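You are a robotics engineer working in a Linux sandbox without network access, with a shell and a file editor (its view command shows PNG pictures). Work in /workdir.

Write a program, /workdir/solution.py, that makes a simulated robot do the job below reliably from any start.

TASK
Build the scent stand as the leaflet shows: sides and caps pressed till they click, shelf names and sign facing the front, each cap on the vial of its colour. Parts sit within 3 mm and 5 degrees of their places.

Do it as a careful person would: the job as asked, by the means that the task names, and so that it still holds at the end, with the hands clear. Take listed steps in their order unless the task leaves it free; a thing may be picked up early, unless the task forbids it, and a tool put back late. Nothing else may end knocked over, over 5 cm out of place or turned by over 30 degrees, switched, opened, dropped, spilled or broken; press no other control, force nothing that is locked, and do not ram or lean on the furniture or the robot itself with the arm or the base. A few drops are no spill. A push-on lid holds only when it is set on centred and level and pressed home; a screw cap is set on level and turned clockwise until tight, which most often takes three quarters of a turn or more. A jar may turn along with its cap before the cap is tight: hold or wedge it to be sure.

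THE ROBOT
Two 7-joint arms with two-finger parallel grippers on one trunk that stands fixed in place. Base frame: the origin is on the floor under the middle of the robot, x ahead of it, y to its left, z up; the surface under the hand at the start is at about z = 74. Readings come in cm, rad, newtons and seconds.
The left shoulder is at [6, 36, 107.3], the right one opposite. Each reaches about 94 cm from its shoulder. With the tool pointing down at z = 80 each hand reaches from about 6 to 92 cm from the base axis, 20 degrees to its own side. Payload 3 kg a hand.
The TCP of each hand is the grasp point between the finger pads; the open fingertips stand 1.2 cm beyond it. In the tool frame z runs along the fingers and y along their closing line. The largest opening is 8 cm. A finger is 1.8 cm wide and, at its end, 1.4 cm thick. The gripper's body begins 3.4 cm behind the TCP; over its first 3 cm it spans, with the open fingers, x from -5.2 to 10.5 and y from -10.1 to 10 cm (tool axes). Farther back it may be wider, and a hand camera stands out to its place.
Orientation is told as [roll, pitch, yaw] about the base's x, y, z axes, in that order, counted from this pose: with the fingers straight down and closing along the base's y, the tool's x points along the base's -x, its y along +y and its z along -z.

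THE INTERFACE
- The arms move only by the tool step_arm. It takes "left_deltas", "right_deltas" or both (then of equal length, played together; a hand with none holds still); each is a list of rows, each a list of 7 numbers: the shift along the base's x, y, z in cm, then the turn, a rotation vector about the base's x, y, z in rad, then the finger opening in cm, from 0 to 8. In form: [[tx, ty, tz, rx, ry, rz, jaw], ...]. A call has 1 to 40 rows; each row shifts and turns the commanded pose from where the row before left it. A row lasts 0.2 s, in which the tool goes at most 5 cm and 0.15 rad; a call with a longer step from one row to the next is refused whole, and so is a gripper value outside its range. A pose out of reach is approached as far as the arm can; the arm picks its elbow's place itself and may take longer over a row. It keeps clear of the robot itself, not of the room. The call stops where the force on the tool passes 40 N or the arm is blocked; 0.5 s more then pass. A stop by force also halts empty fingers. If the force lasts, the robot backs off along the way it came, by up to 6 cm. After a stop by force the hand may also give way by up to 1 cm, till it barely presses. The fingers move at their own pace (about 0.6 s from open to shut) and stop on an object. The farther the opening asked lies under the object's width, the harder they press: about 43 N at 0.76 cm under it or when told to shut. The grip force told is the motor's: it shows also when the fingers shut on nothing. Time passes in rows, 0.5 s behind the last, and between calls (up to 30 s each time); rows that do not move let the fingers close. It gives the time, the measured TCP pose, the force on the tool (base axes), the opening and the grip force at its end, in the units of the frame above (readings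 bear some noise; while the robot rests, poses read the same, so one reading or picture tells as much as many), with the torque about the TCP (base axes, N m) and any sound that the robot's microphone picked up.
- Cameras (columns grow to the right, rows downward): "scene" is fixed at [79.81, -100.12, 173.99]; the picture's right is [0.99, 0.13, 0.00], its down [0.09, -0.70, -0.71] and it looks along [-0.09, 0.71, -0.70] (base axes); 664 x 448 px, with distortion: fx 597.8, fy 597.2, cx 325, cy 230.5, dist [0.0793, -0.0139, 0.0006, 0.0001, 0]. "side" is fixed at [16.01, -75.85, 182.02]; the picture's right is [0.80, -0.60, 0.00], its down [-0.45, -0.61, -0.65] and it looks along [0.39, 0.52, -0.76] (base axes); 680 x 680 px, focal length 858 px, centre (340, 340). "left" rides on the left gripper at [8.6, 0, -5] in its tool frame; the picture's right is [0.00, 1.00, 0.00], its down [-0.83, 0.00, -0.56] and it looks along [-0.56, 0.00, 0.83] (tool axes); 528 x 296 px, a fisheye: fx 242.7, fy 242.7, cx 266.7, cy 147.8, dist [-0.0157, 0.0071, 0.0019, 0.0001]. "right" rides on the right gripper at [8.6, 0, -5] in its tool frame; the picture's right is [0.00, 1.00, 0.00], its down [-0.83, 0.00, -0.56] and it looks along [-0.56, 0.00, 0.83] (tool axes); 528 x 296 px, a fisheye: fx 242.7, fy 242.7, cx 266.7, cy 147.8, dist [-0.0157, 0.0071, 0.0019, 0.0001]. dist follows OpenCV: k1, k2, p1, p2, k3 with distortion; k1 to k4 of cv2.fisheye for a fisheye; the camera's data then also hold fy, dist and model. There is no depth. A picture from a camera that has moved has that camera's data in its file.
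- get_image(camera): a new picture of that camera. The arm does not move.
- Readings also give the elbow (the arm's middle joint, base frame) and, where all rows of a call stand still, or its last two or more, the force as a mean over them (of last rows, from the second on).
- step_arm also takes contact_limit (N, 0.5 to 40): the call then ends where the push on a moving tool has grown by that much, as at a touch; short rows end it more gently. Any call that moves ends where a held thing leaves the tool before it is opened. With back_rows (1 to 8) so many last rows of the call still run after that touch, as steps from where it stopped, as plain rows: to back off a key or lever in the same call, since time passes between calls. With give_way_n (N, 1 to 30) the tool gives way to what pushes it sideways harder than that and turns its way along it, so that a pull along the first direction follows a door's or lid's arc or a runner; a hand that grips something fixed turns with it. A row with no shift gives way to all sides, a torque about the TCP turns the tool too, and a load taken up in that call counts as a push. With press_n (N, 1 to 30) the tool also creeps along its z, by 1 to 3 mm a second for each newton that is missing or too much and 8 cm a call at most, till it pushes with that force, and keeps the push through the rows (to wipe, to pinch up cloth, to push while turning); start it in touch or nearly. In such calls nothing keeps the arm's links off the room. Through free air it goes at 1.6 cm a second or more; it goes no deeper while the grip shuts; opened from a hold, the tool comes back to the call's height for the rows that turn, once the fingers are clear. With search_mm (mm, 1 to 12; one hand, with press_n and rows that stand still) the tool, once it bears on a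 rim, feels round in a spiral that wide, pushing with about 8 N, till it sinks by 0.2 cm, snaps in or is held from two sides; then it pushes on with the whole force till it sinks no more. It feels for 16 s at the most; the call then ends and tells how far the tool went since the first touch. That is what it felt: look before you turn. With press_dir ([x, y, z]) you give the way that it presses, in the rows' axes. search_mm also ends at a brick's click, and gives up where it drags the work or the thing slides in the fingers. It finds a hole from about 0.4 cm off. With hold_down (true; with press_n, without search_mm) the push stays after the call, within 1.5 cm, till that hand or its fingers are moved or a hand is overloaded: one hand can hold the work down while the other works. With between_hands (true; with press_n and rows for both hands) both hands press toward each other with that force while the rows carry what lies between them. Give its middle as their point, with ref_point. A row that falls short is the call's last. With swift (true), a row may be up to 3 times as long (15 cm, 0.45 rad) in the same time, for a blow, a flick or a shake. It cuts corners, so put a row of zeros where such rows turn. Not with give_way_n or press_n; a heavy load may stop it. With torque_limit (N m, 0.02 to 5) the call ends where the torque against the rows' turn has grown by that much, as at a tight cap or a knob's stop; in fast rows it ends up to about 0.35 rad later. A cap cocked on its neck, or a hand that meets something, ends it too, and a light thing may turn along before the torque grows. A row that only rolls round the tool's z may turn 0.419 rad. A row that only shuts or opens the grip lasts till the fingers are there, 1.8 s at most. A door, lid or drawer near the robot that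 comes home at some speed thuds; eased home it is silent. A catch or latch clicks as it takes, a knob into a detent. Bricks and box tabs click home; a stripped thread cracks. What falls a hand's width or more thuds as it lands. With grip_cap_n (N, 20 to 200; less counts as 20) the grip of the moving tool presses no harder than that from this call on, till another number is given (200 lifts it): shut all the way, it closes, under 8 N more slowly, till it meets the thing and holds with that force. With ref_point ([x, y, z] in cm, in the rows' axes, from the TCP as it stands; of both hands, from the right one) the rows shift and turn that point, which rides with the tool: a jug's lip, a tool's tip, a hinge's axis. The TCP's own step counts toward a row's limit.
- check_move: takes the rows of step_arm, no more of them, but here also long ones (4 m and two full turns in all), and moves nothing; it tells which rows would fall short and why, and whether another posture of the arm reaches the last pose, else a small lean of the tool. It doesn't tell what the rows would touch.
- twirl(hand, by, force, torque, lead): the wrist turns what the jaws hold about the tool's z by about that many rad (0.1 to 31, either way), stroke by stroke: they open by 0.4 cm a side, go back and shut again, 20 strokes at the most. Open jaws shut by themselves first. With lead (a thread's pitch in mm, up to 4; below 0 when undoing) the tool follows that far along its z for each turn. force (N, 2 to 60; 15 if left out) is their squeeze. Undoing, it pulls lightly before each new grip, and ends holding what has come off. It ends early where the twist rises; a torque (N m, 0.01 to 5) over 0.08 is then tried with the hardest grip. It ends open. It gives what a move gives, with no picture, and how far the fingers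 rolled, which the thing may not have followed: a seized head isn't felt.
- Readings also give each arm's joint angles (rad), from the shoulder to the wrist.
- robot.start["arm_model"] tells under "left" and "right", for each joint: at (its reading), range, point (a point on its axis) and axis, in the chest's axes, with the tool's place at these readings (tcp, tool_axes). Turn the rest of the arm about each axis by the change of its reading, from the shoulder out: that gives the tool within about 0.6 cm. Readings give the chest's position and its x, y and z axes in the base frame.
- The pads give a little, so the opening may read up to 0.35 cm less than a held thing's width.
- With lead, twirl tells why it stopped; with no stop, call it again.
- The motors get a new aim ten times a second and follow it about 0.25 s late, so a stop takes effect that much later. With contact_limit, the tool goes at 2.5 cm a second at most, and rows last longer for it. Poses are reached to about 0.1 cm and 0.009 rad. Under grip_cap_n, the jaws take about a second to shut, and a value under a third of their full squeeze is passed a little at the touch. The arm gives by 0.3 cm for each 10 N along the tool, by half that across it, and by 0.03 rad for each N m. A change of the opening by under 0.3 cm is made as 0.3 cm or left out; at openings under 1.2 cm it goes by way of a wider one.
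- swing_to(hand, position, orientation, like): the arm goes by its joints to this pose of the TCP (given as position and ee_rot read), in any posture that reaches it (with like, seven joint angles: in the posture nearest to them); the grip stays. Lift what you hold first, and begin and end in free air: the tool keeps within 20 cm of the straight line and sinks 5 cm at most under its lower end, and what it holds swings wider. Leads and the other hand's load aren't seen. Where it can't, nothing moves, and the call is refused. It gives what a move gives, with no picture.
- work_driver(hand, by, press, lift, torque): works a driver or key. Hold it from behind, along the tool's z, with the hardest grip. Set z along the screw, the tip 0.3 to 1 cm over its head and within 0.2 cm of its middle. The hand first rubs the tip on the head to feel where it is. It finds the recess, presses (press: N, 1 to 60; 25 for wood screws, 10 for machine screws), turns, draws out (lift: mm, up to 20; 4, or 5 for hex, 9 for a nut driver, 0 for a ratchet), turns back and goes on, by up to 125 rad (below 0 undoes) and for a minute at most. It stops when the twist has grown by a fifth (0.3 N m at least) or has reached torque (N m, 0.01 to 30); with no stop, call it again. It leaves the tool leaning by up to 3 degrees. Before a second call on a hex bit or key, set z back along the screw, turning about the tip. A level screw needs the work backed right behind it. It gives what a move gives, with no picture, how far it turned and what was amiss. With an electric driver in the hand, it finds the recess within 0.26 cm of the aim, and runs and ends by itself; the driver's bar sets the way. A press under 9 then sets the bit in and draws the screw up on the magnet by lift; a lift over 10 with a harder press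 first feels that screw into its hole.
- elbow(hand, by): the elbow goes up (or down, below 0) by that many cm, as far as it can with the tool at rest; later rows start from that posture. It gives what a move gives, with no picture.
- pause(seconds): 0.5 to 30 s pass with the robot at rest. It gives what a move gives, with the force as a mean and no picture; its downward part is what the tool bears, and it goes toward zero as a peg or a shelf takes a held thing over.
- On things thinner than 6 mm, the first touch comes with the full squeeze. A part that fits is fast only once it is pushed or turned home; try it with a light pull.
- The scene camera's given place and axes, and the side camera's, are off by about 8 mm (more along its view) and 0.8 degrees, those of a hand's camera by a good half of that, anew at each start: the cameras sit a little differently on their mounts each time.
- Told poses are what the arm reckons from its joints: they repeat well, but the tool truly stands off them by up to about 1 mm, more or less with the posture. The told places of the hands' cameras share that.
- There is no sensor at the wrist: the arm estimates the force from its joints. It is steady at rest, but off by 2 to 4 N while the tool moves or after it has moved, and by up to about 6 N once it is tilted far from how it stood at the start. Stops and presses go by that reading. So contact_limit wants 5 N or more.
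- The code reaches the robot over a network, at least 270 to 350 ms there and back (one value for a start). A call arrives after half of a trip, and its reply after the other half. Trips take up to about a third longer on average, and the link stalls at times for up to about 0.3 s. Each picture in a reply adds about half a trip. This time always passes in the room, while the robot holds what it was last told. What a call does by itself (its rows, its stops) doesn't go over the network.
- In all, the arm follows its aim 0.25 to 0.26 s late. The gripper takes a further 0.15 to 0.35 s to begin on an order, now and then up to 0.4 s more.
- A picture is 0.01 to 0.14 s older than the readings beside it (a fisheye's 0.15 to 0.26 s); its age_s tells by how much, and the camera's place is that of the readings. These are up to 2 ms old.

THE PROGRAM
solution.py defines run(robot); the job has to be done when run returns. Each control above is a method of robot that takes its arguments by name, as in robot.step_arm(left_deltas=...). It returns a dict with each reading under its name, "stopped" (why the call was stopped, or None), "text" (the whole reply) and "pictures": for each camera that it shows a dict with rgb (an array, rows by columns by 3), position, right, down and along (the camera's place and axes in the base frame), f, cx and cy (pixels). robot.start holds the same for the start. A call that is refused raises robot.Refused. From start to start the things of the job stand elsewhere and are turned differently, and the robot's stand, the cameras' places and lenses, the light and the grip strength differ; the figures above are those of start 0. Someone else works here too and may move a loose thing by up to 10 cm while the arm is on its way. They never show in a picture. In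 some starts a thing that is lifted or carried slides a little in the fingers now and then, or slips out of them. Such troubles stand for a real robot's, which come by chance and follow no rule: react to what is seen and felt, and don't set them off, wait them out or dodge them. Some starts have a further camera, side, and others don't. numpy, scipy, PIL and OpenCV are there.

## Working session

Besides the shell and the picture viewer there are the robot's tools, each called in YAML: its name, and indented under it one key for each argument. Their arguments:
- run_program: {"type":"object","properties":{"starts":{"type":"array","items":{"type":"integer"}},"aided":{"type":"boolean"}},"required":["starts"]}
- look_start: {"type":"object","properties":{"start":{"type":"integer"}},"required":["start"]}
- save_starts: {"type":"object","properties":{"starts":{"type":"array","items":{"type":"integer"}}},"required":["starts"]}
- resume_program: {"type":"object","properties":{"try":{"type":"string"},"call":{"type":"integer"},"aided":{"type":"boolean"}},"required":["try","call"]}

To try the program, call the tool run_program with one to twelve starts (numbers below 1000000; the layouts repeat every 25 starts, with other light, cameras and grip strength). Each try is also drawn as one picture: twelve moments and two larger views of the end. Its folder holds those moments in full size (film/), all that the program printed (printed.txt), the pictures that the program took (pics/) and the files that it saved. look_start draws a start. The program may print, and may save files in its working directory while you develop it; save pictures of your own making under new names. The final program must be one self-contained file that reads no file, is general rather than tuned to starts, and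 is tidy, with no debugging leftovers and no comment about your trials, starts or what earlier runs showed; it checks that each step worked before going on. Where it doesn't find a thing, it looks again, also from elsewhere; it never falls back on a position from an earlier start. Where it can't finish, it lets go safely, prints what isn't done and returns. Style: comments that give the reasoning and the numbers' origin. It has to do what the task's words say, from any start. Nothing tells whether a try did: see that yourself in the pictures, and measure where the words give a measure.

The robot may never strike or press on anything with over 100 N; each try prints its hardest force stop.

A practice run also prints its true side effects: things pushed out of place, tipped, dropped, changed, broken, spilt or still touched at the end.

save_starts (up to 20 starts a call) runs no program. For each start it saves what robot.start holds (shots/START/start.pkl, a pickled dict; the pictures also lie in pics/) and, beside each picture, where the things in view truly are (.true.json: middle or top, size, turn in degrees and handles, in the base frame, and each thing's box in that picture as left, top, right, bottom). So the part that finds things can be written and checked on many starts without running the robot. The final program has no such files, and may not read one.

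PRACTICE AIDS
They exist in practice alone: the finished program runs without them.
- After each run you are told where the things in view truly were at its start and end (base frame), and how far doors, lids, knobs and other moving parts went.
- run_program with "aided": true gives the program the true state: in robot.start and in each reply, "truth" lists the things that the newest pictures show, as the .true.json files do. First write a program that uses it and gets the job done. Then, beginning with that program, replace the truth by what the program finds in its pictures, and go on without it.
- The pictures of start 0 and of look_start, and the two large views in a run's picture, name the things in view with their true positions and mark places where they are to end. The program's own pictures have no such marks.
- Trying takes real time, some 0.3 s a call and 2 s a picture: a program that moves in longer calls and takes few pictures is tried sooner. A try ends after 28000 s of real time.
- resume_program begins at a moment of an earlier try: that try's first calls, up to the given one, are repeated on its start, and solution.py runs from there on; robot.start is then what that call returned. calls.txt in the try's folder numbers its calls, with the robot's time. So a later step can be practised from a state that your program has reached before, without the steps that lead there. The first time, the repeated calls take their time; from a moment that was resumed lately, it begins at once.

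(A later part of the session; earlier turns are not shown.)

```bash
cd /workdir && cat src/10_geometry.py src/20_parts.py src/25_gripper.py
```

```text
import copy
import itertools
from collections import Counter, namedtuple
from contextlib import suppress
from functools import cache, cached_property

import cv2
import numpy as np
from scipy import ndimage
from scipy.spatial import cKDTree
from scipy.spatial.transform import Rotation

# ---------------------------------------------------------------------------
# Poses: 4 x 4 matrices, lengths in cm
# ---------------------------------------------------------------------------

UP = np.array([0.0, 0.0, 1.0])
TABLE = 74.0  # height of the table top, as the robot's description gives it
FINGERS_DOWN = np.diag([-1.0, 1.0, -1.0])  # tool axes at roll = pitch = yaw = 0


def pose(place=(0, 0, 0), axes=np.eye(3)):
    matrix = np.eye(4)
    matrix[:3, :3], matrix[:3, 3] = axes, place
    return matrix


def inverse(matrix):
    return pose(-matrix[:3, 3] @ matrix[:3, :3], matrix[:3, :3].T)


def apply(matrix, points):
    return np.asarray(points) @ matrix[:3, :3].T + matrix[:3, 3]


def shifted(matrix, by):
    return pose(matrix[:3, 3] + by, matrix[:3, :3])


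def backed(tool, by):
    """A tool's pose, drawn back along its fingers."""
    return shifted(tool, -by * tool[:3, 2])


def turn(vector):
    """Rotation matrix of a rotation vector (rad)."""
    return cv2.Rodrigues(np.asarray(vector, float))[0]


def turn_between(start, end):
    """Rotation vector, in the base's axes, that takes one pose's axes to another's."""
    return Rotation.from_matrix(end[:3, :3] @ start[:3, :3].T).as_rotvec()


def about(axis, degrees):
    return turn(np.eye(3)['xyz'.index(axis)] * np.radians(degrees))


def heading_of(vector):
    return np.degrees(np.arctan2(vector[1], vector[0]))


def swing_between(start, end):
    """Rotation vector of the least turn that takes one direction to another."""
    axis = np.cross(start, end)
    return unit(axis) * np.arctan2(np.linalg.norm(axis), start @ end)


def tilt_of(directions):
    """Degrees from straight up."""
    return np.degrees(np.arccos(np.clip(directions[..., 2], -1, 1)))


def carried(frames, points):
    """Points given in a frame, for each of an array of frames."""
    return np.float32(points) @ np.float32(frames[:, :3, :3]).transpose(0, 2, 1) + np.float32(frames[:, None, :3, 3])


def unit(vectors):
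    return vectors / (np.linalg.norm(vectors, axis=-1, keepdims=True) + 1e-12)


def tool_axes(heading, lean=0.0):
    """Tool axes whose camera looks toward `heading`, the fingers leaning that way by `lean`.

    The fingers always close level.  A positive lean lowers the hand camera, a negative one raises it.
    """
    return about('z', heading) @ about('y', -lean) @ FINGERS_DOWN


def best_of(options):
    """Of pairs of a merit and something, the best; (0, None) if there is none."""
    return max(options, key=lambda option: option[0], default=(0, None))


def spaced(low, high, step):
    """Evenly spaced numbers from low to high, ends included, at most `step` apart."""
    return np.linspace(low, high, max(2, int(np.ceil((high - low) / step - 1e-9)) + 1))


def lattice(low, high, step):
    """Evenly spaced points that fill a box; it may be flat."""
    return np.array(list(itertools.product(*(spaced(a, b, step) if b > a else [a] for a, b in zip(low, high)))))


def box_distance(points, low, high):
    """Signed distance of points from a box that lies along the axes."""
    excess = np.maximum(np.asarray(low) - points, points - np.asarray(high))
    return np.linalg.norm(np.maximum(excess, 0), axis=-1) + np.minimum(excess.max(axis=-1), 0)


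# ---------------------------------------------------------------------------
# The kit: shapes of its parts and what the leaflet asks for
# ---------------------------------------------------------------------------

# What tells a part's front from its back: on the face with this normal, the points `ink` differ from
# the points `blank`, in the direction `colour` of (log red/green, log blue/green, log brightness).
Mark = namedtuple('Mark', 'normal ink blank colour')
BRIGHTER = np.array([0.0, 0.0, 1.0])


class Shape:
    """A part in its own frame: solids (to hide and to hit things), visible edges and coloured skin."""

    EDGE_STEP = 0.4  # spacing of edge samples: about 3 px from the usual viewing distance
    SKIN_STEP = 0.6  # spacing of skin samples: finer than the thinnest piece of the gripper

    def __init__(self, kind, tone):
        self.kind, self.tone = kind, tone
        self.mark = None  # only where the outline does not show the front
        self.boxes, self.rods, self.hulls, self.edges, self.faces = [], [], [], [], []

    def line(self, start, end):
        start, end = np.array(start, float), np.array(end, float)
        length = np.linalg.norm(end - start)
        inset = min(0.3, 0.3 * length)  # corners are rounded and blurred
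        along = spaced(inset, length - inset, self.EDGE_STEP)[:, None]
        self.edges.append((start + along * unit(end - start), unit(end - start) + 0 * along))

    def loop(self, corners):
        for start, end in zip(corners, corners[1:] + corners[:1]):
            self.line(start, end)

    def rectangle(self, x, half_x, half_y, z):
        self.loop([(x + i * half_x, j * half_y, z) for i, j in ((-1, -1), (1, -1), (1, 1), (-1, 1))])

    def ring(self, x, y, radius, z):
        angle = np.linspace(0, 2 * np.pi, max(12, int(20 * radius)), endpoint=False)
        cos, sin = np.cos(angle), np.sin(angle)
        self.edges.append((np.c_[x + radius * cos, y + radius * sin, z + 0 * cos], np.c_[-sin, cos, 0 * cos]))

    def block(self, half_x, half_y, height):
        """A box that stands on z = 0, with all its edges."""
        self.box((-half_x, -half_y, 0), (half_x, half_y, height))
        self.rectangle(0, half_x, half_y, 0)
        self.rectangle(0, half_x, half_y, height)
        for x, y in itertools.product((-half_x, half_x), (-half_y, half_y)):
            self.line((x, y, 0), (x, y, height))

    def box(self, low, high):
        self.boxes.append((np.array(low, float), np.array(high, float)))
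        self.hulls.append(np.array(list(itertools.product(*np.linspace(low, high, 3).T))))
        for axis, (sign, level) in itertools.product(range(3), ((-1, low), (1, high))):
            points = lattice(*(np.where(np.arange(3) == axis, level, end) for end in (low, high)), self.SKIN_STEP)
            self.faces.append((points, sign * np.eye(3)[axis] + 0 * points, None))

    def rod(self, x, y, radius, bottom, top, tone=None, top_tone=None):
        """A cylinder along z; its outline depends on the view, so it has no fixed edges."""
        self.rods.append((x, y, radius, bottom, top))
        angle = np.linspace(0, 2 * np.pi, max(6, int(12 * radius)), endpoint=False)
        outward = np.c_[np.cos(angle), np.sin(angle), 0 * angle]
        self.hulls.append(np.vstack([(x, y, z) + radius * outward for z in (bottom, top)]))
        for z in spaced(bottom, top, self.SKIN_STEP):
            self.faces.append(((x, y, z) + radius * outward, outward, tone))
        disc = np.vstack([np.zeros((1, 3))] + [r * outward for r in spaced(0, radius, self.SKIN_STEP)[1:-1]])
        self.faces.append(((x, y, top) + disc, UP + 0 * disc, top_tone))
        self.faces.append(((x, y, bottom) + disc, 0 * disc - UP, top_tone))

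    def finish(self):
        self.edge_points = np.vstack([points for points, _ in self.edges])
        self.edge_tangents = np.vstack([tangents for _, tangents in self.edges])
        self.edge_numbers = np.concatenate([[k] * len(points) for k, (points, _) in enumerate(self.edges)])
        skin = np.vstack([points for points, _, _ in self.faces])
        normals = np.vstack([normals for _, normals, _ in self.faces])
        tones = np.concatenate([[tone or self.tone] * len(points) for points, _, tone in self.faces])
        outside = self.distance(skin + 0.05 * normals) > 0
        self.skin, self.normals, self.tones = skin[outside], normals[outside], tones[outside]
        self.low, self.high = self.skin.min(axis=0), self.skin.max(axis=0)
        self.middle = (self.low + self.high) / 2
        self.radius = np.linalg.norm(self.high - self.middle)
        return self

    def distance(self, points):
        """Signed distance of points from the solid."""
        distances = [box_distance(points, low, high) for low, high in self.boxes]
        for x, y, radius, bottom, top in self.rods:
            radial = np.stack([np.hypot(points[..., 0] - x, points[..., 1] - y), points[..., 2]], axis=-1)
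            distances.append(box_distance(radial, (-radius, bottom), (radius, top)))
        return np.min(distances, axis=0)

    def outline(self, eye):
        """Edge samples seen from `eye` (in this frame): points, tangents and the number of each edge."""
        points, tangents, numbers = [self.edge_points], [self.edge_tangents], [self.edge_numbers]
        for k, (x, y, radius, bottom, top) in enumerate(self.rods):
            toward = np.arctan2(eye[1] - y, eye[0] - x)
            spread = np.arccos(min(1.0, radius / (np.hypot(eye[0] - x, eye[1] - y) + 1e-9)))
            heights = spaced(bottom + 0.25, top - 0.25, self.EDGE_STEP)[:, None]
            for j, angle in enumerate((toward - spread, toward + spread)):
                points.append((x + radius * np.cos(angle), y + radius * np.sin(angle), 0) + heights * UP)
                tangents.append(UP + 0 * heights)
                numbers.append(np.full(len(heights), len(self.edges) + 2 * k + j))
        return np.vstack(points), np.vstack(tangents), np.concatenate(numbers)

    def hides(self, eye, points, shrink=0.03):
        """Which of the sight lines from `eye` to the points pass through the solid."""
        rays = points - eye + 1e-9
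        hidden = np.zeros(len(points), bool)
        for low, high in self.boxes:
            first, second = (low + shrink - eye) / rays, (high - shrink - eye) / rays
            enter, leave = np.minimum(first, second).max(axis=1), np.maximum(first, second).min(axis=1)
            hidden |= np.maximum(enter, 0) < np.minimum(leave, 1)
        for x, y, radius, bottom, top in self.rods:
            offset = eye[:2] - (x, y)
            square = (rays[:, :2] ** 2).sum(axis=1)
            nearest = -(rays[:, :2] @ offset) / square
            half = np.sqrt(np.maximum(nearest ** 2 - (offset @ offset - (radius - shrink) ** 2) / square, 0))
            first, second = (bottom + shrink - eye[2]) / rays[:, 2], (top - shrink - eye[2]) / rays[:, 2]
            enter = np.maximum(nearest - half, np.minimum(first, second))
            leave = np.minimum(nearest + half, np.maximum(first, second))
            hidden |= np.maximum(enter, 0) < np.minimum(leave, 1)
        return hidden


# Sizes of the kit in cm, measured on its parts.  Every part's frame has x to the right and y to the
# back, as seen from the stand's front, and its origin in the middle of the face that it stands on.
FRONT = np.array([0.0, -1.0, 0.0])
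PLANK = 1.8            # thickness of the board and the shelves
SIDE_X = 8.5           # the slots, and so the sides and all pegs, stand this far from the middle
TENON = 1.0            # a side's tenon reaches this far into its slot
STEP_FRONTS = (-8.7, -3.5, 1.7, 6.9)  # three steps and the post
STEP_TOPS = (1.85, 4.85, 7.85, 13.6)
PEG_YS = (-6.1, -0.9, 4.3, 7.8)
PEG = 1.2              # height of a peg
POCKET_X, POCKET_RADIUS, POCKET_DEPTH = 4.0, 1.6, 1.0
VIAL_HEIGHT = 5.9
CAP_HEIGHT = 1.8
CAP_OVERLAP = 1.35     # a cap that is home reaches this far down the neck
RACK_HEIGHT, RACK_SLOT_X = 1.6, 3.0

# The leaflet, from the lowest shelf in front to the highest: the shelf, its left vial, its right vial.
LEAFLET = (('brown', 'orange', 'blue'), ('pink', 'red', 'purple'), ('cream', 'yellow', 'green'))


def board_shape():
    shape = Shape('board', 'brown')
    shape.block(10.95, 9.45, PLANK)  # 22 x 19 less the bevel
    for x in (-SIDE_X, SIDE_X):
        shape.rectangle(x, 0.7, 4.12, PLANK)
    shape.loop([(-2.15, -5.95, PLANK), (2.15, -5.95, PLANK), (0, -8.4, PLANK)])  # the arrow at the front
    arrow = lattice((-0.7, -7.2, PLANK), (0.7, -6.4, PLANK), 0.2)
    shape.mark = Mark(UP, arrow, np.vstack([arrow + (x, 0, 0) for x in (-4, 4)]), BRIGHTER)
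    return shape.finish()


def add_side(shape, x=0.0, z=0.0):
    """A stepped side with its shoulder at height z."""
    profile = [(STEP_FRONTS[0], z)]
    for front, back, height, peg_y in zip(STEP_FRONTS, STEP_FRONTS[1:] + (8.7,), STEP_TOPS, PEG_YS):
        top = z + height
        shape.box((x - 0.6, front, z), (x + 0.6, back, top))
        shape.rod(x, peg_y, 0.37, top, top + PEG)
        shape.ring(x, peg_y, 0.37, top + PEG)
        profile += [(front, top), (back, top)]
    profile.append((8.7, z))
    shape.box((x - 0.6, -4, z - TENON), (x + 0.6, 4, z))
    for face in (x - 0.6, x + 0.6):
        shape.loop([(face, *corner) for corner in profile + [(4, z), (4, z - TENON), (-4, z - TENON), (-4, z)]])
    for corner in profile:
        shape.line((x - 0.6, *corner), (x + 0.6, *corner))


def side_shape():
    shape = Shape('side', 'beech')
    add_side(shape)
    return shape.finish()


def rack_shape(loaded=False):
    shape = Shape('rack', 'beech')
    shape.block(5.45, 6.0, RACK_HEIGHT)
    for x in (-RACK_SLOT_X, RACK_SLOT_X) if loaded else ():
        add_side(shape, x, RACK_HEIGHT)
    return shape.finish()


def shelf_shape(colour, left_scent, right_scent):
    shape = Shape('shelf', colour)
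    shape.block(10.97, 2.39, PLANK)
    swatch = lattice((-8.8, -2.4, 0.7), (-7.6, -2.4, 1.1), 0.2)  # each name has its vial's colour beside it
    shape.mark = Mark(FRONT, swatch, swatch * (-1, 1, 1), unit(hue_of(left_scent) - hue_of(right_scent)))
    for sign in (-1, 1):
        shape.ring(sign * SIDE_X, 0, 0.43, PLANK)
        shape.ring(sign * SIDE_X, 0, 0.43, 0)
        shape.ring(sign * POCKET_X, 0, POCKET_RADIUS, PLANK)
    return shape.finish()


def sign_shape():
    shape = Shape('sign', 'black')
    shape.block(10.96, 0.89, 4.2)
    # The title is shorter than the line under it, so these patches also tell if the sign is upside down.
    title, beside = (lattice((left, -0.9, 2.6), (right, -0.9, 3.2), 0.2) for left, right in ((-3.6, 3.6), (4.6, 7.4)))
    shape.mark = Mark(FRONT, title, np.vstack([beside, beside * (-1, 1, 1)]), BRIGHTER)
    return shape.finish()


def vial_shape(colour):
    shape = Shape('vial', colour)
    shape.rod(0, 0, 1.5, 0, 4.5, colour, 'glass')
    shape.rod(0, 0, 0.9, 4.5, VIAL_HEIGHT - 0.03, 'glass', 'cream')
    for z in (0.08, 0.48, 4.36):  # the bevelled foot, and the label's edges
        shape.ring(0, 0, 1.5, z)
    shape.ring(0, 0, 0.73, VIAL_HEIGHT)  # the white stopper
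    return shape.finish()


def cap_shape(colour):
    shape = Shape('cap', colour)
    shape.rod(0, 0, 1.33, 0, CAP_HEIGHT - 0.08)  # the top's rim is bevelled
    shape.ring(0, 0, 1.3, CAP_HEIGHT - 0.06)
    shape.ring(0, 0, 1.33, 0.05)
    shape.ring(0, 0, 1.0, 0)
    circle = np.array([about('z', angle)[0] for angle in range(0, 360, 15)])
    shape.mark = Mark(-UP, 0.7 * circle, 1.14 * circle, -BRIGHTER)  # the hollow is darker than its rim
    return shape.finish()


def resting(shape, axes):
    """The pose in which a shape, turned as by `axes`, settles on the table, with its middle over the origin."""
    down = -axes[2]
    face = np.sign(down) * (np.abs(down) == np.abs(down).max())
    if not shape.boxes and abs(down[2]) < 0.7:
        face = unit(down * (1, 1, 0))
    axes = turn(swing_between(axes @ face, -UP)) @ axes
    return pose(np.r_[-axes[:2] @ shape.middle, TABLE - (shape.skin @ axes[2]).min()], axes)


class Thing:
    """A part of the kit, with all that is known about where it is and where it belongs.

    It belongs at `seat`, in the frame of the first of its `bearers`, and slides into that by `depth`.
    """

    def __init__(self, name, shape, bearers=(), seat=(0, 0, 0), depth=0.0):
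        self.name, self.shape, self.kind = name, shape, shape.kind
        self.bearers, self.seat, self.depth = list(bearers), pose(seat), depth
        self.round = not shape.boxes
        self.clicks = self.kind in ('side', 'cap')
        self.pose = None
        self.mounted = False
        self.pushes = 0  # how often it was pushed with the fingertips

    @property
    def middle(self):
        return apply(self.pose, self.shape.middle)

    @property
    def upright(self):
        return tilt_of(self.pose[:3, 2]) < 8  # more than a fit is off by

    @property
    def home(self):
        bearer = self.bearers[0]
        return (bearer.pose if bearer.mounted else bearer.home) @ self.seat

    def gap_to(self, other_pose):
        """How far any point of it is from where another pose has it; a round thing may be spun."""
        points = self.shape.skin * ((0, 0, 1) if self.round else 1)
        return np.linalg.norm(apply(self.pose, points) - apply(other_pose, points), axis=1).max()

    def at(self, other_pose):
        """A stand-in for this thing at another pose, to plan with."""
        twin = copy.copy(self)
        twin.pose = other_pose
        return twin


def make_kit():
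    """The board, and the other parts in the order of the leaflet's steps."""
    board = Thing('board', board_shape())
    board.mounted = True
    sides = [Thing(f'{hand} side', side_shape(), [board], (x, 0, PLANK), TENON)
             for hand, x in (('left', -SIDE_X), ('right', SIDE_X))]
    shelves, vials, caps = [], [], []
    for (colour, *scents), y, z in zip(LEAFLET, PEG_YS, STEP_TOPS):
        shelves.append(Thing(f'{colour} shelf', shelf_shape(colour, *scents), [board] + sides, (0, y, PLANK + z), PEG))
        for scent, x in zip(scents, (-POCKET_X, POCKET_X)):
            vials.append(Thing(f'{scent} vial', vial_shape(scent), shelves[-1:], (x, 0, PLANK - POCKET_DEPTH), POCKET_DEPTH))
            caps.append(Thing(f'{scent} cap', cap_shape(scent), vials[-1:], (0, 0, VIAL_HEIGHT - CAP_OVERLAP), CAP_OVERLAP))
    sign = Thing('sign', sign_shape(), [board] + sides, (0, PEG_YS[-1], PLANK + STEP_TOPS[-1]), PEG)
    return board, sides + shelves + [sign] + vials + caps


# ---------------------------------------------------------------------------
# The gripper's shape (from the robot's description and its own pictures), and how it can hold each part
# ---------------------------------------------------------------------------

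FINGERTIP = 1.2  # beyond the TCP


def finger_boxes(opening):
    """Both fingers, in the tool frame: the slim end, then the shank that thickens outward."""
    inner = opening / 2
    pieces = ((0.9, 1.4, -0.6, FINGERTIP), (1.0, 2.0, -1.5, -0.6), (1.1, 2.6, -3.4, -1.5))
    return [((-half_width, y, back), (half_width, y + thickness, front))
            for half_width, thickness, back, front in pieces for y in (inner, -inner - thickness)]


BODY_BOXES = (((-2.2, -10.3, -6.0), (2.2, 10.3, -3.4)),    # the body widens toward the wrist
              ((-3.2, -10.3, -11.0), (3.2, 10.3, -6.0)),
              ((-5.4, -2.0, -8.6), (0, 2.0, -4.6)),        # the box on its back
              ((7.4, -1.5, -8.5), (11.4, 1.5, -4.9)),      # the camera
              ((0, -1.5, -10.5), (10.5, 1.5, -7.0)),       # the camera's stalk
              ((-4.6, -4.6, -24.0), (4.6, 4.6, -11.0)))    # flange and last link
# In the forearm's frame: the wrist's housing, the cheek that passes it on one side, and the forearm proper.
FOREARM_BOXES = (((-5, -5, -5), (5, 3, 5)), ((-22, 3, -5), (5, 13, 5)), ((-36, -5.5, -5.5), (-18, 5.5, 5.5)))


def surface(boxes, step):
    """Points on the faces of boxes."""
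    grids = [lattice(low, high, step) for low, high in boxes]
    return np.vstack([grid[box_distance(grid, *box) > -1e-6] for grid, box in zip(grids, boxes)])


@cache
def finger_points(opening):
    return surface(finger_boxes(opening), 0.7)


BODY_POINTS = np.vstack([surface(BODY_BOXES[:-1], 1.1), surface(BODY_BOXES[-1:], 2.5)])
FOREARM_POINTS = surface(FOREARM_BOXES, 2.5)

# The tool's pose in the part's frame; the opening to come in with; the part's width there; and
# how good a grip it is, 0 being the best.
Grip = namedtuple('Grip', 'tool opening width flaw')
PLAY = 1.3  # the fingers come in opened this much wider than the part

# Where a part can be held: a point between the pads, the part's axis along which they close, its width there,
# how far beyond the TCP that point may lie (the fingertips must stay off the table), and the flaw.
SITES = {
    # Best is the third step: it is over the tenon, so a press does not tip the side, and near the middle of
    # its weight.  The second step and the post leave the arm more freedom.  A fallen side is taken by its edges.
    'side': [((0, 2.7, 6.8), 'x', 1.2, (0,), 0), ((0, -2.4, 3.8), 'x', 1.2, (0,), 0.45), ((0, 7.8, 12.4), 'x', 1.2, (0,), 0.7),
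             ((0, -2.4, 1.925), 'z', 5.85, (0.8, 1.1), 0.8), ((0, 7.8, 10.5), 'y', 1.8, (0.8, 1.1), 0.9)],
    'shelf': [((x, 0, 0.9), axis, width, backs, (x / 7) ** 2) for x in (-6.8, -3.4, 0, 3.4, 6.8)
              for axis, width, backs in (('y', 4.8, (0.55, 0.75, 0.95, 1.15)), ('z', 1.8, (0,))) if axis == 'y' or abs(x) != 3.4],
    'sign': [((x, 0, z), 'y', 1.8, (0,), 0.15 * (z - 2.4) + (x / 7) ** 2) for x in (-6, -3, 0, 3, 6) for z in (2.4, 3.0, 3.6)]
            + [((x, 0, 2.1), 'z', 4.2, (0.55, 0.85), (x / 7) ** 2) for x in (-6, -3, 0, 3, 6)],
    'vial': [((0, 0, z), 'y', 3.0, (back,), 0.15 * abs(z - 3) + 0.4 * (z < 2)) for z, back in ((3, 0.2), (3.3, 0.3), (3.5, 0.5), (1.2, 0.2))]
            + [((0, 0, VIAL_HEIGHT / 2), 'z', VIAL_HEIGHT, (0.2,), 1.0)],
    'cap': [((0, 0, 0.9), 'y', 2.7, (0.5, 0.65, 0.8, 0.95), 0), ((0, 0, 0.9), 'z', CAP_HEIGHT, (0.2,), 1.0)]
           + [((0, 0, z), 'y', 2.7, (0.95,), 0.5) for z in (0.45, 1.35)]}
CLOSING_ALONG = {'x': tool_axes(90), 'y': tool_axes(0), 'z': about('x', 90) @ tool_axes(0)}


@cache
def plain_grips(shape):
    """Grips at the SITES from all round, but for those in which the gripper would run into the part."""
    grips = []
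    for point, axis, width, backs, flaw in SITES[shape.kind]:
        for back, lean, roll in itertools.product(backs, range(-180, 180, 5), (0, 180) if shape.boxes else (0,)):
            axes = CLOSING_ALONG[axis] @ about('y', lean) @ about('z', roll)
            grip = Grip(pose(point - back * axes[:, 2], axes), width + PLAY, width, flaw + 0.5 * (back - backs[0]))
            if shape.distance(apply(grip.tool, np.vstack([finger_points(grip.opening), BODY_POINTS[::3]]))).min() > 0.25:
                grips.append(grip)
    return grips


def pocket_grips(shape):
    """A shelf can be pinched from pocket to pocket, which needs no room beside it and lets the tool lean out
    to a far one; or, less firmly, from a pocket to the end."""
    wall = np.sqrt(POCKET_RADIUS ** 2 - 0.9 ** 2)  # where a finger's two corners meet a pocket's wall
    inner, outer, end = POCKET_X - wall, POCKET_X + wall, shape.high[0]
    pinches = [(0, 2 * inner, 0.3)] + [(sign * (outer + end) / 2, end - outer, 1.2) for sign in (-1, 1)]
    grips = []
    for (x, width, flaw), heading, lean in itertools.product(pinches, (90, -90), range(-32, 33, 4)):
        axes = tool_axes(heading, lean)
        corner = np.array([x, 0, PLANK - POCKET_DEPTH + 0.15])  # the fingers' lowest corner just clears the floor
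        tcp = corner + (0.9 * abs(axes[2, 0]) - 0.45 * axes[2, 2]) * UP - (FINGERTIP - 0.45) * axes[:, 2]
        grips.append(Grip(pose(tcp, axes), width + 1.2, width, flaw + (lean / 35) ** 2))
    return grips


def grips_for(thing):
    return plain_grips(thing.shape) + (pocket_grips(thing.shape) if thing.kind == 'shelf' and thing.upright else [])


def pushes_for(thing):
    """Shut fingertips on a cap's top, or on the peg that stands over the middle of a side's tenon."""
    point = np.array([0, PEG_YS[1], STEP_TOPS[1] + PEG]) if thing.kind == 'side' else CAP_HEIGHT * UP
    return [Grip(pose(point - FINGERTIP * axes[:, 2], axes), 0, 0, 0)
            for axes in (tool_axes(heading, lean) for heading in (0, 90, 180, 270) for lean in range(-20, 21, 5))]
```

```bash
cd /workdir && cat src/30_sight.py src/35_finder.py
```

```text
# ---------------------------------------------------------------------------
# Sight: pictures of the hand cameras, and fitting the parts' edges to them
# ---------------------------------------------------------------------------

# Tones of the parts, measured against the table's so that light and colour cast drop out: ranges of
# hue (degrees in the plane of log red/green and log blue/green), saturation (the distance in that
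# plane) and log brightness.
TONES = {'red': ((-14, 10), (0.5, 2.0), (-2.0, 0.4)),
         'orange': ((-55, -21), (0.5, 1.6), (-1.9, 0.4)),
         'yellow': ((-98, -70), (0.45, 2.0), (-1.7, 0.7)),
         'green': ((-168, -112), (0.22, 1.5), (-2.1, 0.4)),
         'blue': ((102, 152), (0.28, 1.3), (-2.0, 0.4)),
         'purple': ((45, 85), (0.28, 1.3), (-1.9, 0.5)),
         'pink': ((0, 43), (0.16, 0.6), (-1.0, 0.8)),
         'brown': ((-46, -15), (0.17, 0.62), (-1.7, 0.0)),
         'beech': ((-72, -47), (0.17, 0.85), (-1.4, 0.6)),
         'glass': ((-45, 12), (0.25, 1.1), (-4.0, -1.2)),
         'cream': ((-200, 200), (-1, 0.22), (0.12, 2.0)),
         'black': ((-200, 200), (-1, 0.2), (-4.0, -0.42))}  # facing up it mirrors the ceiling, and is only dark grey
TONE_BLUR = (8, 0.1, 0.12)  # the ranges fade out over this much

# All that the arms reach of the table.
AREA = np.array([[18.0, -66.0], [104.0, 66.0]])


def hue_of(tone):
    """A tone's direction in (log red/green, log blue/green, log brightness)."""
    return about('z', np.mean(TONES[tone][0]))[:, 0]


def plane(area, z, step):
    """A grid of points over an area, at one height."""
    x, y = np.meshgrid(*(np.arange(low, high + 1e-6, step) for low, high in area.T), indexing='ij')
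    return np.stack([x, y, z + 0 * x], axis=-1)


def unhidden(eye, points, things):
    """Which points are seen from `eye` past all the things."""
    seen = np.ones(len(points), bool)
    sights = unit(points - eye)
    for thing in things:
        toward, into = thing.middle - eye, inverse(thing.pose)
        near = seen & (toward @ toward - np.maximum(sights @ toward, 0) ** 2 < thing.shape.radius ** 2)
        if near.any():
            seen[near] = ~thing.shape.hides(apply(into, eye), apply(into, points[near]))
    return seen


class View:
    """One picture of a hand camera."""

    FIELD = 250  # px from the centre; beyond it the fisheye's picture darkens

    def __init__(self, arm, picture, tool, opening):
        self.arm, self.tool = arm, tool
        self.wobble = np.eye(4)  # error of this one reading of the arm's pose
        self.focal = np.array([picture['f'], picture['fy']])
        self.centre = np.array([picture['cx'], picture['cy']])
        self.distortion = [*picture['dist'][::-1], 1]
        self.rgb = cv2.GaussianBlur(picture['rgb'].astype(np.float32), (0, 0), 0.5)
        self.size = np.array(self.rgb.shape[1::-1])
        self.usable = np.zeros(self.rgb.shape[:2], np.uint8)
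        cv2.circle(self.usable, tuple(int(c) for c in self.size // 2), self.FIELD, 1, -1)
        self.usable[:4] = self.usable[-4:] = 0
        for low, high in finger_boxes(opening):
            self.paint(self.usable, apply(tool, lattice(np.subtract(low, 0.1), np.add(high, 0.1), 1)), 0)
        self.likenesses = {}

    @property
    def camera(self):
        return self.tool @ self.arm.told_mount @ self.arm.mount @ self.wobble

    def project(self, points):
        local = apply(inverse(self.camera), points)
        radial = np.hypot(local[..., 0], local[..., 1]) + 1e-9
        angle = np.minimum(np.arctan2(radial, local[..., 2]), 1.4)  # beyond this all is out of the picture
        scale = angle * np.polyval(self.distortion, angle ** 2) / radial
        return local[..., :2] * scale[..., None] * self.focal + self.centre

    def paint(self, image, points, value):
        """Fill the outline that a convex set of points has in the picture."""
        cv2.fillConvexPoly(image, cv2.convexHull(np.round(self.project(points)).astype(np.int32)), value)

    def covered(self, things):
        mask = np.zeros_like(self.usable)
        for thing in things:
            for corners in thing.shape.hulls:
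                self.paint(mask, apply(thing.pose, corners), 1)
        return mask

    def at(self, image, pixels):
        """Values of an image at the nearest pixels; its border stands for all outside."""
        columns, rows = np.moveaxis(np.clip(np.round(pixels), 0, self.size - 1).astype(int), -1, 0)
        return image[rows, columns]

    @cached_property
    def logs(self):
        """Log red/green, log blue/green and log brightness; 10 levels are added to calm the dark."""
        red, green, blue = np.moveaxis(np.log(self.rgb + 10), 2, 0)
        return np.dstack([red - green, blue - green, np.log(self.rgb.mean(axis=2) + 10)])

    @cached_property
    def tones(self):
        """Hue, saturation and brightness of each pixel, against the table's.

        The table is the commonest of the nearly grey colours.  Its brightness is taken locally, for the shadows.
        """
        inside = np.zeros_like(self.usable)
        self.paint(inside, plane(AREA * (1, 0.75) + [[12, 0], [-12, 0]], TABLE, 4).reshape(-1, 3), 1)
        inside &= self.usable
        chroma, bright = self.logs[..., :2], self.logs[..., 2]
        counts, reds, blues = np.histogram2d(*chroma[(inside > 0) & (bright > 4)].T, (24, 32), [[-0.12, 0.12], [-0.3, 0.02]])
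        red, blue = np.unravel_index(ndimage.gaussian_filter(counts, 1.5).argmax(), counts.shape)
        chroma = chroma - np.float32([reds[red:red + 2].mean(), blues[blue:blue + 2].mean()])
        saturation = np.linalg.norm(chroma, axis=2)
        table = np.float32(inside * (saturation < 0.05) * (bright > 3.8)) + 1e-6
        usual = np.average(bright, weights=table)
        local = (cv2.blur(table * bright, (91, 91)) + 0.02 * usual) / (cv2.blur(table, (91, 91)) + 0.02)
        return np.degrees(np.arctan2(chroma[..., 1], chroma[..., 0])), saturation, bright - local

    @cached_property
    def plain(self):
        """Pixels that are grey and even, like the bare table."""
        _, saturation, bright = self.tones
        spread = cv2.morphologyEx(cv2.GaussianBlur(bright, (0, 0), 0.8), cv2.MORPH_GRADIENT, np.ones((5, 5), np.uint8))
        return (cv2.blur(saturation, (3, 3)) < 0.08) & (spread < 0.2) & (bright > -0.9)

    def likeness(self, tone):
        """How well each pixel has one of the TONES, from 0 to 1."""
        if tone not in self.likenesses:
            self.likenesses[tone] = np.prod([np.clip(0.5 + np.minimum(value - low, high - value) / blur, 0, 1)
                                             for value, (low, high), blur in zip(self.tones, TONES[tone], TONE_BLUR)], axis=0)
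        return self.likenesses[tone]

    def shows(self, points, things):
        """Which points are in the picture, with neither the fingers nor one of the things before them."""
        shown = self.at(self.usable, self.project(points)) > 0
        shown[shown] = unhidden(self.camera[:3, 3], points[shown], things)
        return shown

    def edge_samples(self, things):
        """Points on the things' visible edges that have no parallel edge so near that the two would blur.

        Gives the points, the edges' normals in the picture, and the index of each point's thing.
        """
        parts = []
        for index, thing in enumerate(things):
            points, tangents, numbers = thing.shape.outline(apply(inverse(thing.pose), self.camera[:3, 3]))
            parts.append((apply(thing.pose, points), tangents @ thing.pose[:3, :3].T, numbers + 1000 * index))
        points, tangents, numbers = (np.concatenate(part) for part in zip(*parts))
        shown = self.shows(points, things)
        points, tangents, numbers = points[shown], tangents[shown], numbers[shown]
        pixels = self.project(points)
        normals = unit(self.project(points + 0.01 * tangents) - pixels)[:, ::-1] * (-1, 1)
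        first, second = cKDTree(pixels).query_pairs(6, output_type='ndarray').T
        close = ((numbers[first] != numbers[second])
                 & (np.abs((normals[first] * normals[second]).sum(axis=1)) > 0.8)
                 & (np.abs(((pixels[first] - pixels[second]) * normals[first]).sum(axis=1)) < 2.5))
        alone = np.ones(len(points), bool)
        alone[first[close]] = alone[second[close]] = False
        return points[alone], normals[alone], numbers[alone] // 1000

    def edge_offsets(self, points, normals, reach):
        """How far along its normal the picture's edge lies from each point (px), and a weight from 0 to 1."""
        steps = np.arange(-reach - 1.5, reach + 1.51, 0.5)
        line = self.project(points)[:, None] + normals[:, None] * steps[:, None]
        profile = 0
        for aside in (-1, 0, 1):
            where = (line + aside * normals[:, None, ::-1] * (-1, 1)).astype(np.float32)
            profile = profile + cv2.remap(self.rgb, where[..., 0], where[..., 1], cv2.INTER_CUBIC) / 3
        slope, steps = np.linalg.norm(profile[:, 4:] - profile[:, :-4], axis=2) / 2, steps[3:-3]
        before, here, after = slope[:, :-2], slope[:, 1:-1], slope[:, 2:]
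        peaks = here * (here >= before) * (here > after)
        best = np.arange(len(points)), np.argmax(peaks * np.exp(-(steps / reach) ** 2), axis=1)
        between = 0.25 * (before - after) / np.minimum(before - 2 * here + after, -1e-6)
        # Grain gives slopes of up to 3 levels a pixel; a clear edge has 15 or more.
        return (steps + np.clip(between, -0.5, 0.5))[best], np.clip((peaks[best] - 3) / 12, 0, 1)

    def pull(self, points, normals):
        """How each point's picture moves along its normal as the point moves along x, y and z (px/cm)."""
        moved = self.project(points[:, None] + 0.01 * np.eye(3)) - self.project(points)[:, None]
        return (moved * normals[:, None]).sum(axis=2) / 0.01


def twist(values):
    return pose(values[:3], turn(values[3:]))


def leverage(pull, points, frame):
    """Change of the edge offsets with the shift and turn of a frame that carries the points."""
    return np.c_[pull @ frame[:3, :3], np.cross(points - frame[:3, 3], pull) @ frame[:3, :3]]


class Body:
    """Things that move as one in a fit, and how far they may: shifts (cm) and turns (rad) in a frame."""

    def __init__(self, things, slack, frame=None):
        self.things, self.slack = things, np.array(slack, float)
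        self.frame = pose(things[0].middle) if frame is None else frame
        self.moved = np.zeros(6)
        self.support = self.samples = 0  # share of the edge samples that met an edge, and their number
        self.weakest = 0                 # that share among the edges that pin it down in its least sure direction

    def move(self, values):
        motion = self.frame @ twist(values) @ inverse(self.frame)
        for thing in self.things:
            thing.pose = motion @ thing.pose
        self.frame, self.moved = motion @ self.frame, self.moved + values

    def rate(self, met, change):
        """A plank that has moved along its length still meets most edges, so each direction is rated too."""
        self.samples, self.support = len(met), met.sum() / max(len(met), 1)
        across = unit(change[:, :3]) @ np.array([turn(UP * angle)[0] for angle in np.radians(range(0, 180, 10))]).T
        self.weakest = ((met @ across ** 2 + 1) / ((across ** 2).sum(axis=0) + 1)).min()


MOUNT_SLACK = np.repeat([0.5, 0.01], 3)     # as the robot's description gives it
WOBBLE_SLACK = np.repeat([0.04, 0.0015], 3)


def as_values(matrix):
    return np.r_[matrix[:3, 3], turn_between(np.eye(4), matrix)]


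def fit(views, bodies, things, reaches, calibrate=False):
    """Move the bodies till their edges lie on the pictures' edges.

    `things` are all that may be in view.  Each round looks for edges within one of `reaches` (px).
    With `calibrate`, the cameras' mounts are fitted too.
    """
    arms = list({view.arm: None for view in views}) if calibrate else []
    wobbling = views if len(views) > 1 else []
    slack = np.concatenate([body.slack for body in bodies] + [MOUNT_SLACK] * len(arms) + [WOBBLE_SLACK] * len(wobbling))
    block = {item: slice(6 * k, 6 * k + 6) for k, item in enumerate(bodies + arms + wobbling)}
    owner = np.array([next((k for k, body in enumerate(bodies) if thing in body.things), -1) for thing in things])
    for reach in reaches:
        rows = []
        for view in views:
            points, normals, index = view.edge_samples(things)
            points, normals, owners = (values[owner[index] >= 0] for values in (points, normals, owner[index]))
            if not len(points):
                continue
            pull = view.pull(points, normals)
            change = np.zeros((len(points), len(slack)))
            for k in np.unique(owners):
                change[owners == k, block[bodies[k]]] = leverage(pull[owners == k], points[owners == k], bodies[k].frame)
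            for item in {view, view.arm} & block.keys():
                change[:, block[item]] = -leverage(pull, points, view.camera)
            rows.append((change, *view.edge_offsets(points, normals, reach), owners))
        if not rows:
            return
        change, offsets, strengths, owners = (np.concatenate(part) for part in zip(*rows))
        gone = np.concatenate([body.moved for body in bodies] + [as_values(arm.mount) for arm in arms]
                              + [as_values(view.wobble) for view in wobbling])
        step = np.zeros(len(slack))
        for _ in range(5):  # least squares, reweighted so that stray edges count for little
            errors = offsets - change @ step
            weighted = change.T * (strengths / (1 + (errors / (0.3 * reach)) ** 2) ** 2)
            step = np.linalg.solve(weighted @ change + np.diag(slack ** -2), weighted @ offsets - gone / slack ** 2)
        for k, body in enumerate(bodies):
            body.move(step[block[body]])
            body.rate(((np.abs(errors) < 1) & (strengths > 0.1))[owners == k], change[owners == k, block[body]])
        for arm in arms:
            arm.mount = arm.mount @ twist(step[block[arm]])
        for view in wobbling:
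            view.wobble = view.wobble @ twist(step[block[view]])


# ---------------------------------------------------------------------------
# Finding the parts
# ---------------------------------------------------------------------------

class Room:
    """What the pictures show besides the kit: where the table is, and what else stands on it."""

    HEIGHTS = np.arange(1.5, 21, 1.5)  # above the table; higher up the gripper is clear of all

    def __init__(self, views):
        self.grid = plane(AREA, TABLE, 1)
        votes = np.array([self.votes(view, view.plain, self.grid) for view in views]).sum(axis=0)
        patches, _ = ndimage.label(ndimage.binary_opening(votes[0] > 0.55 * votes[1], np.ones((3, 3))))
        largest = patches == np.argmax(np.bincount(patches.ravel())[1:]) + 1
        table = np.zeros(largest.shape, np.uint8)
        cv2.fillConvexPoly(table, cv2.convexHull(np.argwhere(largest)[:, ::-1].astype(np.int32)), 1)
        table = np.maximum.accumulate(table, axis=0)  # things hide its back, which is out of reach
        self.inland = ndimage.distance_transform_edt(np.pad(table, ((1, 0), (0, 0))))[1:]
        self.cells = self.grid[self.inland > 5][:, None] + self.HEIGHTS[:, None] * UP
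        self.counts = np.zeros((2, *self.cells.shape[:2]), int)
        self.clutter = self.grid[..., 2].copy()  # height of what is not of the kit

    @staticmethod
    def votes(view, mask, points):
        pixels = view.project(points)
        seen = view.at(view.usable, pixels) > 0
        return np.array([seen & (view.at(mask, pixels) > 0), seen])

    def over_table(self, points, margin=2):
        cells = np.clip(np.round(points[..., :2] - AREA[0]).astype(int), 0, np.array(self.inland.shape) - 1)
        return self.inland[cells[..., 0], cells[..., 1]] > margin

    def table_in(self, view):
        """The pixels that look toward the table; beyond its edge are the dark floor and the robot."""
        mask = np.zeros_like(view.usable)
        view.paint(mask, self.grid[self.inland > 1], 1)
        return mask & view.usable

    def carve(self, views, things):
        """Space is empty where the bare table or a part of the kit is seen through it."""
        for view in views:
            kit = cv2.dilate(view.covered(things), np.ones((7, 7)))
            clear = cv2.morphologyEx(kit | view.plain, cv2.MORPH_CLOSE, np.ones((3, 3)))
            self.counts += self.votes(view, cv2.erode(clear, np.ones((5, 5))), self.cells)
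        clear, seen = self.counts
        filled = (seen > 0) & (clear < np.minimum(2, 0.5 * seen))
        filled = np.minimum.accumulate(filled, axis=1)  # nothing floats
        self.clutter[self.inland > 5] = TABLE + (filled * self.HEIGHTS).max(axis=1)


ON_TABLE = (1.0, 1.0, 0.005, 0.0005, 0.0005, 0.1)  # slack of a thing that rests flat
ANY_WAY = (1.0, 1.0, 1.0, 0.2, 0.2, 0.2)


class Tint:
    """For each cell of a space, how much it has a shape's colour in the views.

    Every point inside a solid has its colour from wherever it is seen, and points around it do not.
    """

    STEP = 0.5
    TRIALS = 24000  # enough that several land within 25 degrees of any pose
    CLIMBERS, ROUNDS, GUESSES = 300, 14, 10

    def __init__(self, shape, views, room, others, area, heights):
        self.shape, self.random = shape, np.random.default_rng(0)
        levels = np.arange(min(heights), max(heights), self.STEP) + self.STEP / 2
        self.grid = np.stack([plane(area, z, self.STEP) for z in levels], axis=2)
        alike = [other for other in others if other.shape.tone == shape.tone]
        total, seen = 0, 0.5
        for view in views:
            image = np.max([view.likeness(tone) * (1 if tone == shape.tone else 0.5) for tone in set(shape.tones)], axis=0)
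            pixels = view.project(self.grid)
            usable = view.at(room.table_in(view) > view.covered(alike), pixels)
            total, seen = total + usable * view.at(image, pixels), seen + usable
        self.values = total / seen * room.over_table(self.grid)
        probes = self.random.uniform(shape.low - 2, shape.high + 2, (20000, 3))
        distances, count = shape.distance(probes), int(40 + 6 * shape.radius)
        self.inside, self.around = probes[distances < 0][:count], probes[(distances > 0.5) & (distances < 1.8)][:count]

    def match(self, poses):
        inside, around = (ndimage.map_coordinates(self.values, ((carried(poses, points) - self.grid[0, 0, 0]) / self.STEP).T,
                                                  order=1, mode='grid-constant').mean(axis=0) for points in (self.inside, self.around))
        return inside - 0.8 * around

    def shaken(self, poses, shift, swing, freedom):
        """The poses, each moved at random about the shape's middle, in the ways that `freedom` allows."""
        steps = self.random.normal(size=(len(poses), 6)) * np.repeat([shift, swing], 3) * freedom
        middles = poses[:, :3, :3] @ self.shape.middle + poses[:, :3, 3]
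        poses = poses.copy()
        poses[:, :3, :3] = Rotation.from_rotvec(steps[:, 3:]).as_matrix() @ poses[:, :3, :3]
        poses[:, :3, 3] = middles + steps[:, :3] - poses[:, :3, :3] @ self.shape.middle
        return poses

    def trials(self, rest, freedom):
        """Random poses that each have a point of the shape on a tinted cell."""
        poses = self.shaken(np.tile(rest, (self.TRIALS, 1, 1)), 0, 10, freedom)
        weights = self.values.ravel() ** 4 + 1e-12
        cells = self.random.choice(self.grid.reshape(-1, 3), self.TRIALS, p=weights / weights.sum())
        anchors = np.einsum('nij,nj->ni', poses[:, :3, :3], self.random.choice(self.inside, self.TRIALS))
        poses[:, :3, 3] += (cells - anchors - poses[:, :3, 3]) * freedom[:3]
        return poses

    def guesses(self, rest):
        """The best few distinct poses: moved level from `rest`, or if that is None, lying in any way.

        The best trials climb by ever smaller random steps.  Each neighbourhood has only so many climbers and
        guesses, so that one large patch of colour, like the white leaflet, does not take all places.
        """
        freedom, share = (np.ones(6), 5) if rest is None else (np.array([1, 1, 0, 0, 0, 1]), 2)
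        poses = self.trials(pose() if rest is None else rest, freedom)
        poses = poses[np.argsort(-self.match(poses))]
        _, squares = np.unique(carried(poses, [self.shape.middle])[:, 0, :2] // (2 + self.shape.radius / 2),
                               axis=0, return_inverse=True)
        chosen = np.concatenate([np.flatnonzero(squares == square)[:6 * share] for square in np.unique(squares)])
        poses = poses[np.sort(chosen)[:self.CLIMBERS]]
        for size in np.geomspace(1, 0.12, self.ROUNDS):
            shift = size * min(1.2, 0.3 * self.shape.radius)
            brood = np.array([poses] + [self.shaken(poses, shift, 0.25 * size, freedom) for _ in range(10)])
            matches = self.match(brood.reshape(-1, 4, 4)).reshape(len(brood), -1)
            poses, matches = brood[matches.argmax(axis=0), np.arange(len(poses))], matches.max(axis=0)
        kept = []
        for guess in poses[np.argsort(-matches)][:np.sum(matches > max(0.05, 0.3 * matches.max()))]:
            gaps = [self.shape.distance(apply(inverse(other) @ guess, self.inside)) for other in kept]
            if (len(kept) < self.GUESSES and sum(gap.min() < 0 for gap in gaps) < share
                    and all(gap.max() > 0.06 * self.shape.radius + 0.3 for gap in gaps)):
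                kept.append(guess)
        return kept


def colour_match(thing, views, things):
    """The share of a thing's visible skin that has its colour."""
    shape = thing.shape
    coloured = shape.tones == shape.tone
    points, normals = apply(thing.pose, shape.skin[coloured]), shape.normals[coloured] @ thing.pose[:3, :3].T
    total, weights = 0, 1e-6
    for view in views:
        toward = view.camera[:3, 3] - points
        facing = (unit(toward) * normals).sum(axis=1)
        shown = facing > 0.3
        shown[shown] = view.shows(points[shown], things)
        # Each point counts by its size in the picture; tops count most, as they have the best light.
        weight = facing / (toward ** 2).sum(axis=1) * (1 + 3 * np.maximum(normals[:, 2], 0))
        total += weight[shown] @ view.at(view.likeness(shape.tone), view.project(points[shown]))
        weights += weight[shown].sum()
    return total / weights


def shown_share(thing, views, things):
    """The largest share of a thing's skin that one of the views shows; a free view shows about half."""
    skin = apply(thing.pose, thing.shape.skin + 0.05 * thing.shape.normals)
    return max(view.shows(skin, things).mean() for view in views)


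def neighbours(thing, others):
    return [other for other in others
            if np.linalg.norm(other.middle - thing.middle) < other.shape.radius + thing.shape.radius + 1]


def overlap(thing, others):
    """Whether a thing lies inside the table or one of the others, by more than a fit could be off.

    The shapes have no holes, so a part may reach some way into what bears it or what it bears.
    """
    core = apply(thing.pose, thing.shape.skin - 0.35 * thing.shape.normals)
    for other in neighbours(thing, others):
        fitted = {bearer.name for bearer in thing.bearers + other.bearers} & {thing.name, other.name}
        if (other.shape.distance(apply(inverse(other.pose), core)) < -0.2).mean() > (0.45 if fitted else 0.08):
            return True
    return apply(thing.pose, thing.shape.skin)[:, 2].min() < TABLE - 0.4


def steady(thing, others):
    """Whether a thing's middle lies over the points where it touches the table or the others."""
    skin = apply(thing.pose, thing.shape.skin)
    borne = skin[:, 2] < TABLE + 0.45
    for other in neighbours(thing, others):
        borne |= other.shape.distance(apply(inverse(other.pose), skin)) < 0.5
    footprint = np.float32(skin[borne, :2])
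    return borne.any() and cv2.pointPolygonTest(cv2.convexHull(footprint), tuple(skin.mean(axis=0)[:2]), True) > -0.3


def flips(thing, axes='xyz'):
    """A thing's pose, and that pose turned over about each of its own axes: the outline hardly changes."""
    middle = pose(thing.shape.skin.mean(axis=0))
    axes = [] if thing.kind == 'side' else set(axes) & set('x' if thing.round else 'xyz')
    return [thing.pose] + [thing.pose @ middle @ pose(axes=about(axis, 180)) @ inverse(middle) for axis in sorted(axes)]


def quality(thing, views, others, slack, reaches=(8, 5, 3)):
    """Fit a thing to the views, and tell how well its edges and colour bear its pose out, from 0 to 1."""
    body, things = Body([thing], slack), others + [thing]
    fit(views, [body], things, reaches)
    if overlap(thing, others):
        return 0
    return body.support * body.samples / (body.samples + 8) * np.sqrt(colour_match(thing, views, things))


def search(thing, views, room, others, area, rest):
    """Where a thing is, if it stands as in `rest` but for a level move: the best quality, and the pose."""
    tint = Tint(thing.shape, views, room, others, area, apply(rest, thing.shape.skin)[:, 2])
    trials = [thing.at(guess) for guess in tint.guesses(rest)]
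    return best_of([(quality(trial, views, others, ON_TABLE), trial.pose) for trial in trials])


def search_fallen(thing, views, room, others, area, hints):
    """The same for a thing that may lie in any way.  The poses in `hints` are tried too."""
    turns = [np.eye(3)] + ([about('y', 90), about('y', -90)] if thing.kind == 'side' else [about('x', 90)])
    finds = [search(thing, views, room, others, area, resting(thing.shape, axes)) for axes in turns]
    guesses = Tint(thing.shape, views, room, others, area, (TABLE, TABLE + 20)).guesses(None) + hints
    for trial in map(thing.at, guesses):
        # Six unknowns fit anything a little better than three.  What looks unsteady may lean on something unknown.
        finds.append((quality(trial, views, others, ANY_WAY) * (0.9 if steady(trial, others) else 0.45), trial.pose))
    if thing.kind == 'vial':  # its colour alone hardly tells its ends apart
        for trial in [thing.at(flips(thing.at(find[1]))[1]) for find in sorted(finds, key=lambda find: -find[0])[:2] if find[0]]:
            finds.append((0.9 * quality(trial, views, others, ANY_WAY) * steady(trial, others), trial.pose))
    return best_of(finds)


def mark_evidence(thing, views, things):
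    """Above 0 if a thing's mark is where its pose puts it, below 0 if that face is blank; a good view counts 1."""
    normal, ink, blank, colour = thing.shape.mark
    evidence = 0
    for view in views:
        toward = view.camera[:3, 3] - apply(thing.pose, ink.mean(axis=0))
        sharpness = unit(toward) @ thing.pose[:3, :3] @ normal * view.focal[0] / np.linalg.norm(toward)  # px/cm
        patches = [apply(thing.pose, points) for points in (ink, blank)]
        shown = [view.shows(points, things) for points in patches]
        if sharpness > 2 and min(part.mean() for part in shown) > 0.6:
            image = cv2.blur(view.logs @ np.float32(colour), (2, 2))
            inked, plain = (np.median(view.at(image, view.project(points[part]))) for points, part in zip(patches, shown))
            # A blank face gives up to 0.1, a mark from 0.27 on.
            evidence += np.clip((inked - plain - 0.18) / 0.12, -1, 1) * min(sharpness / 4.5, 1.3) ** 2
    return evidence


HELD_SLACK = (0.04, 0.03, 0.5, 0.01, 0.03, 0.015)  # flat pads let a thing slide down, and swing about the closing line


def held_pose(thing, view, others):
    """Where a thing truly is in the fingers that see it, and the share of its edges that bear this out.

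    It may have slid between the pads, so the fit starts from many such slides.  The pose that it had
    is preferred a little, and kept unless the fit moves the thing by more than its own error.
    """
    trials = []
    level = unit(np.cross(view.tool[:3, 1], UP - 0.01 * view.tool[:3, 2]))
    frame = pose(view.tool[:3, 3], np.c_[level, view.tool[:3, 1], np.cross(level, view.tool[:3, 1])])
    for drop, swing in itertools.product((0, 0.4, 0.8, 1.2, 1.8), (0, -0.1, 0.1, -0.2, 0.2)):
        trial = thing.at(frame @ twist([0, 0, -drop, 0, swing, 0]) @ inverse(frame) @ thing.pose)
        body = Body([trial], HELD_SLACK, frame)
        fit([view], [body], others + [trial], (9, 5, 3))
        gone = np.linalg.norm(apply(trial.pose, thing.shape.skin) - apply(thing.pose, thing.shape.skin), axis=1).mean()
        merit = (body.support + body.weakest) / 2 * body.samples / (body.samples + 5) - 0.25 * np.sqrt(gone)
        trials.append((merit, (trial.pose if gone > 0.3 else thing.pose, body.support)))
    return best_of(trials)[1]
```

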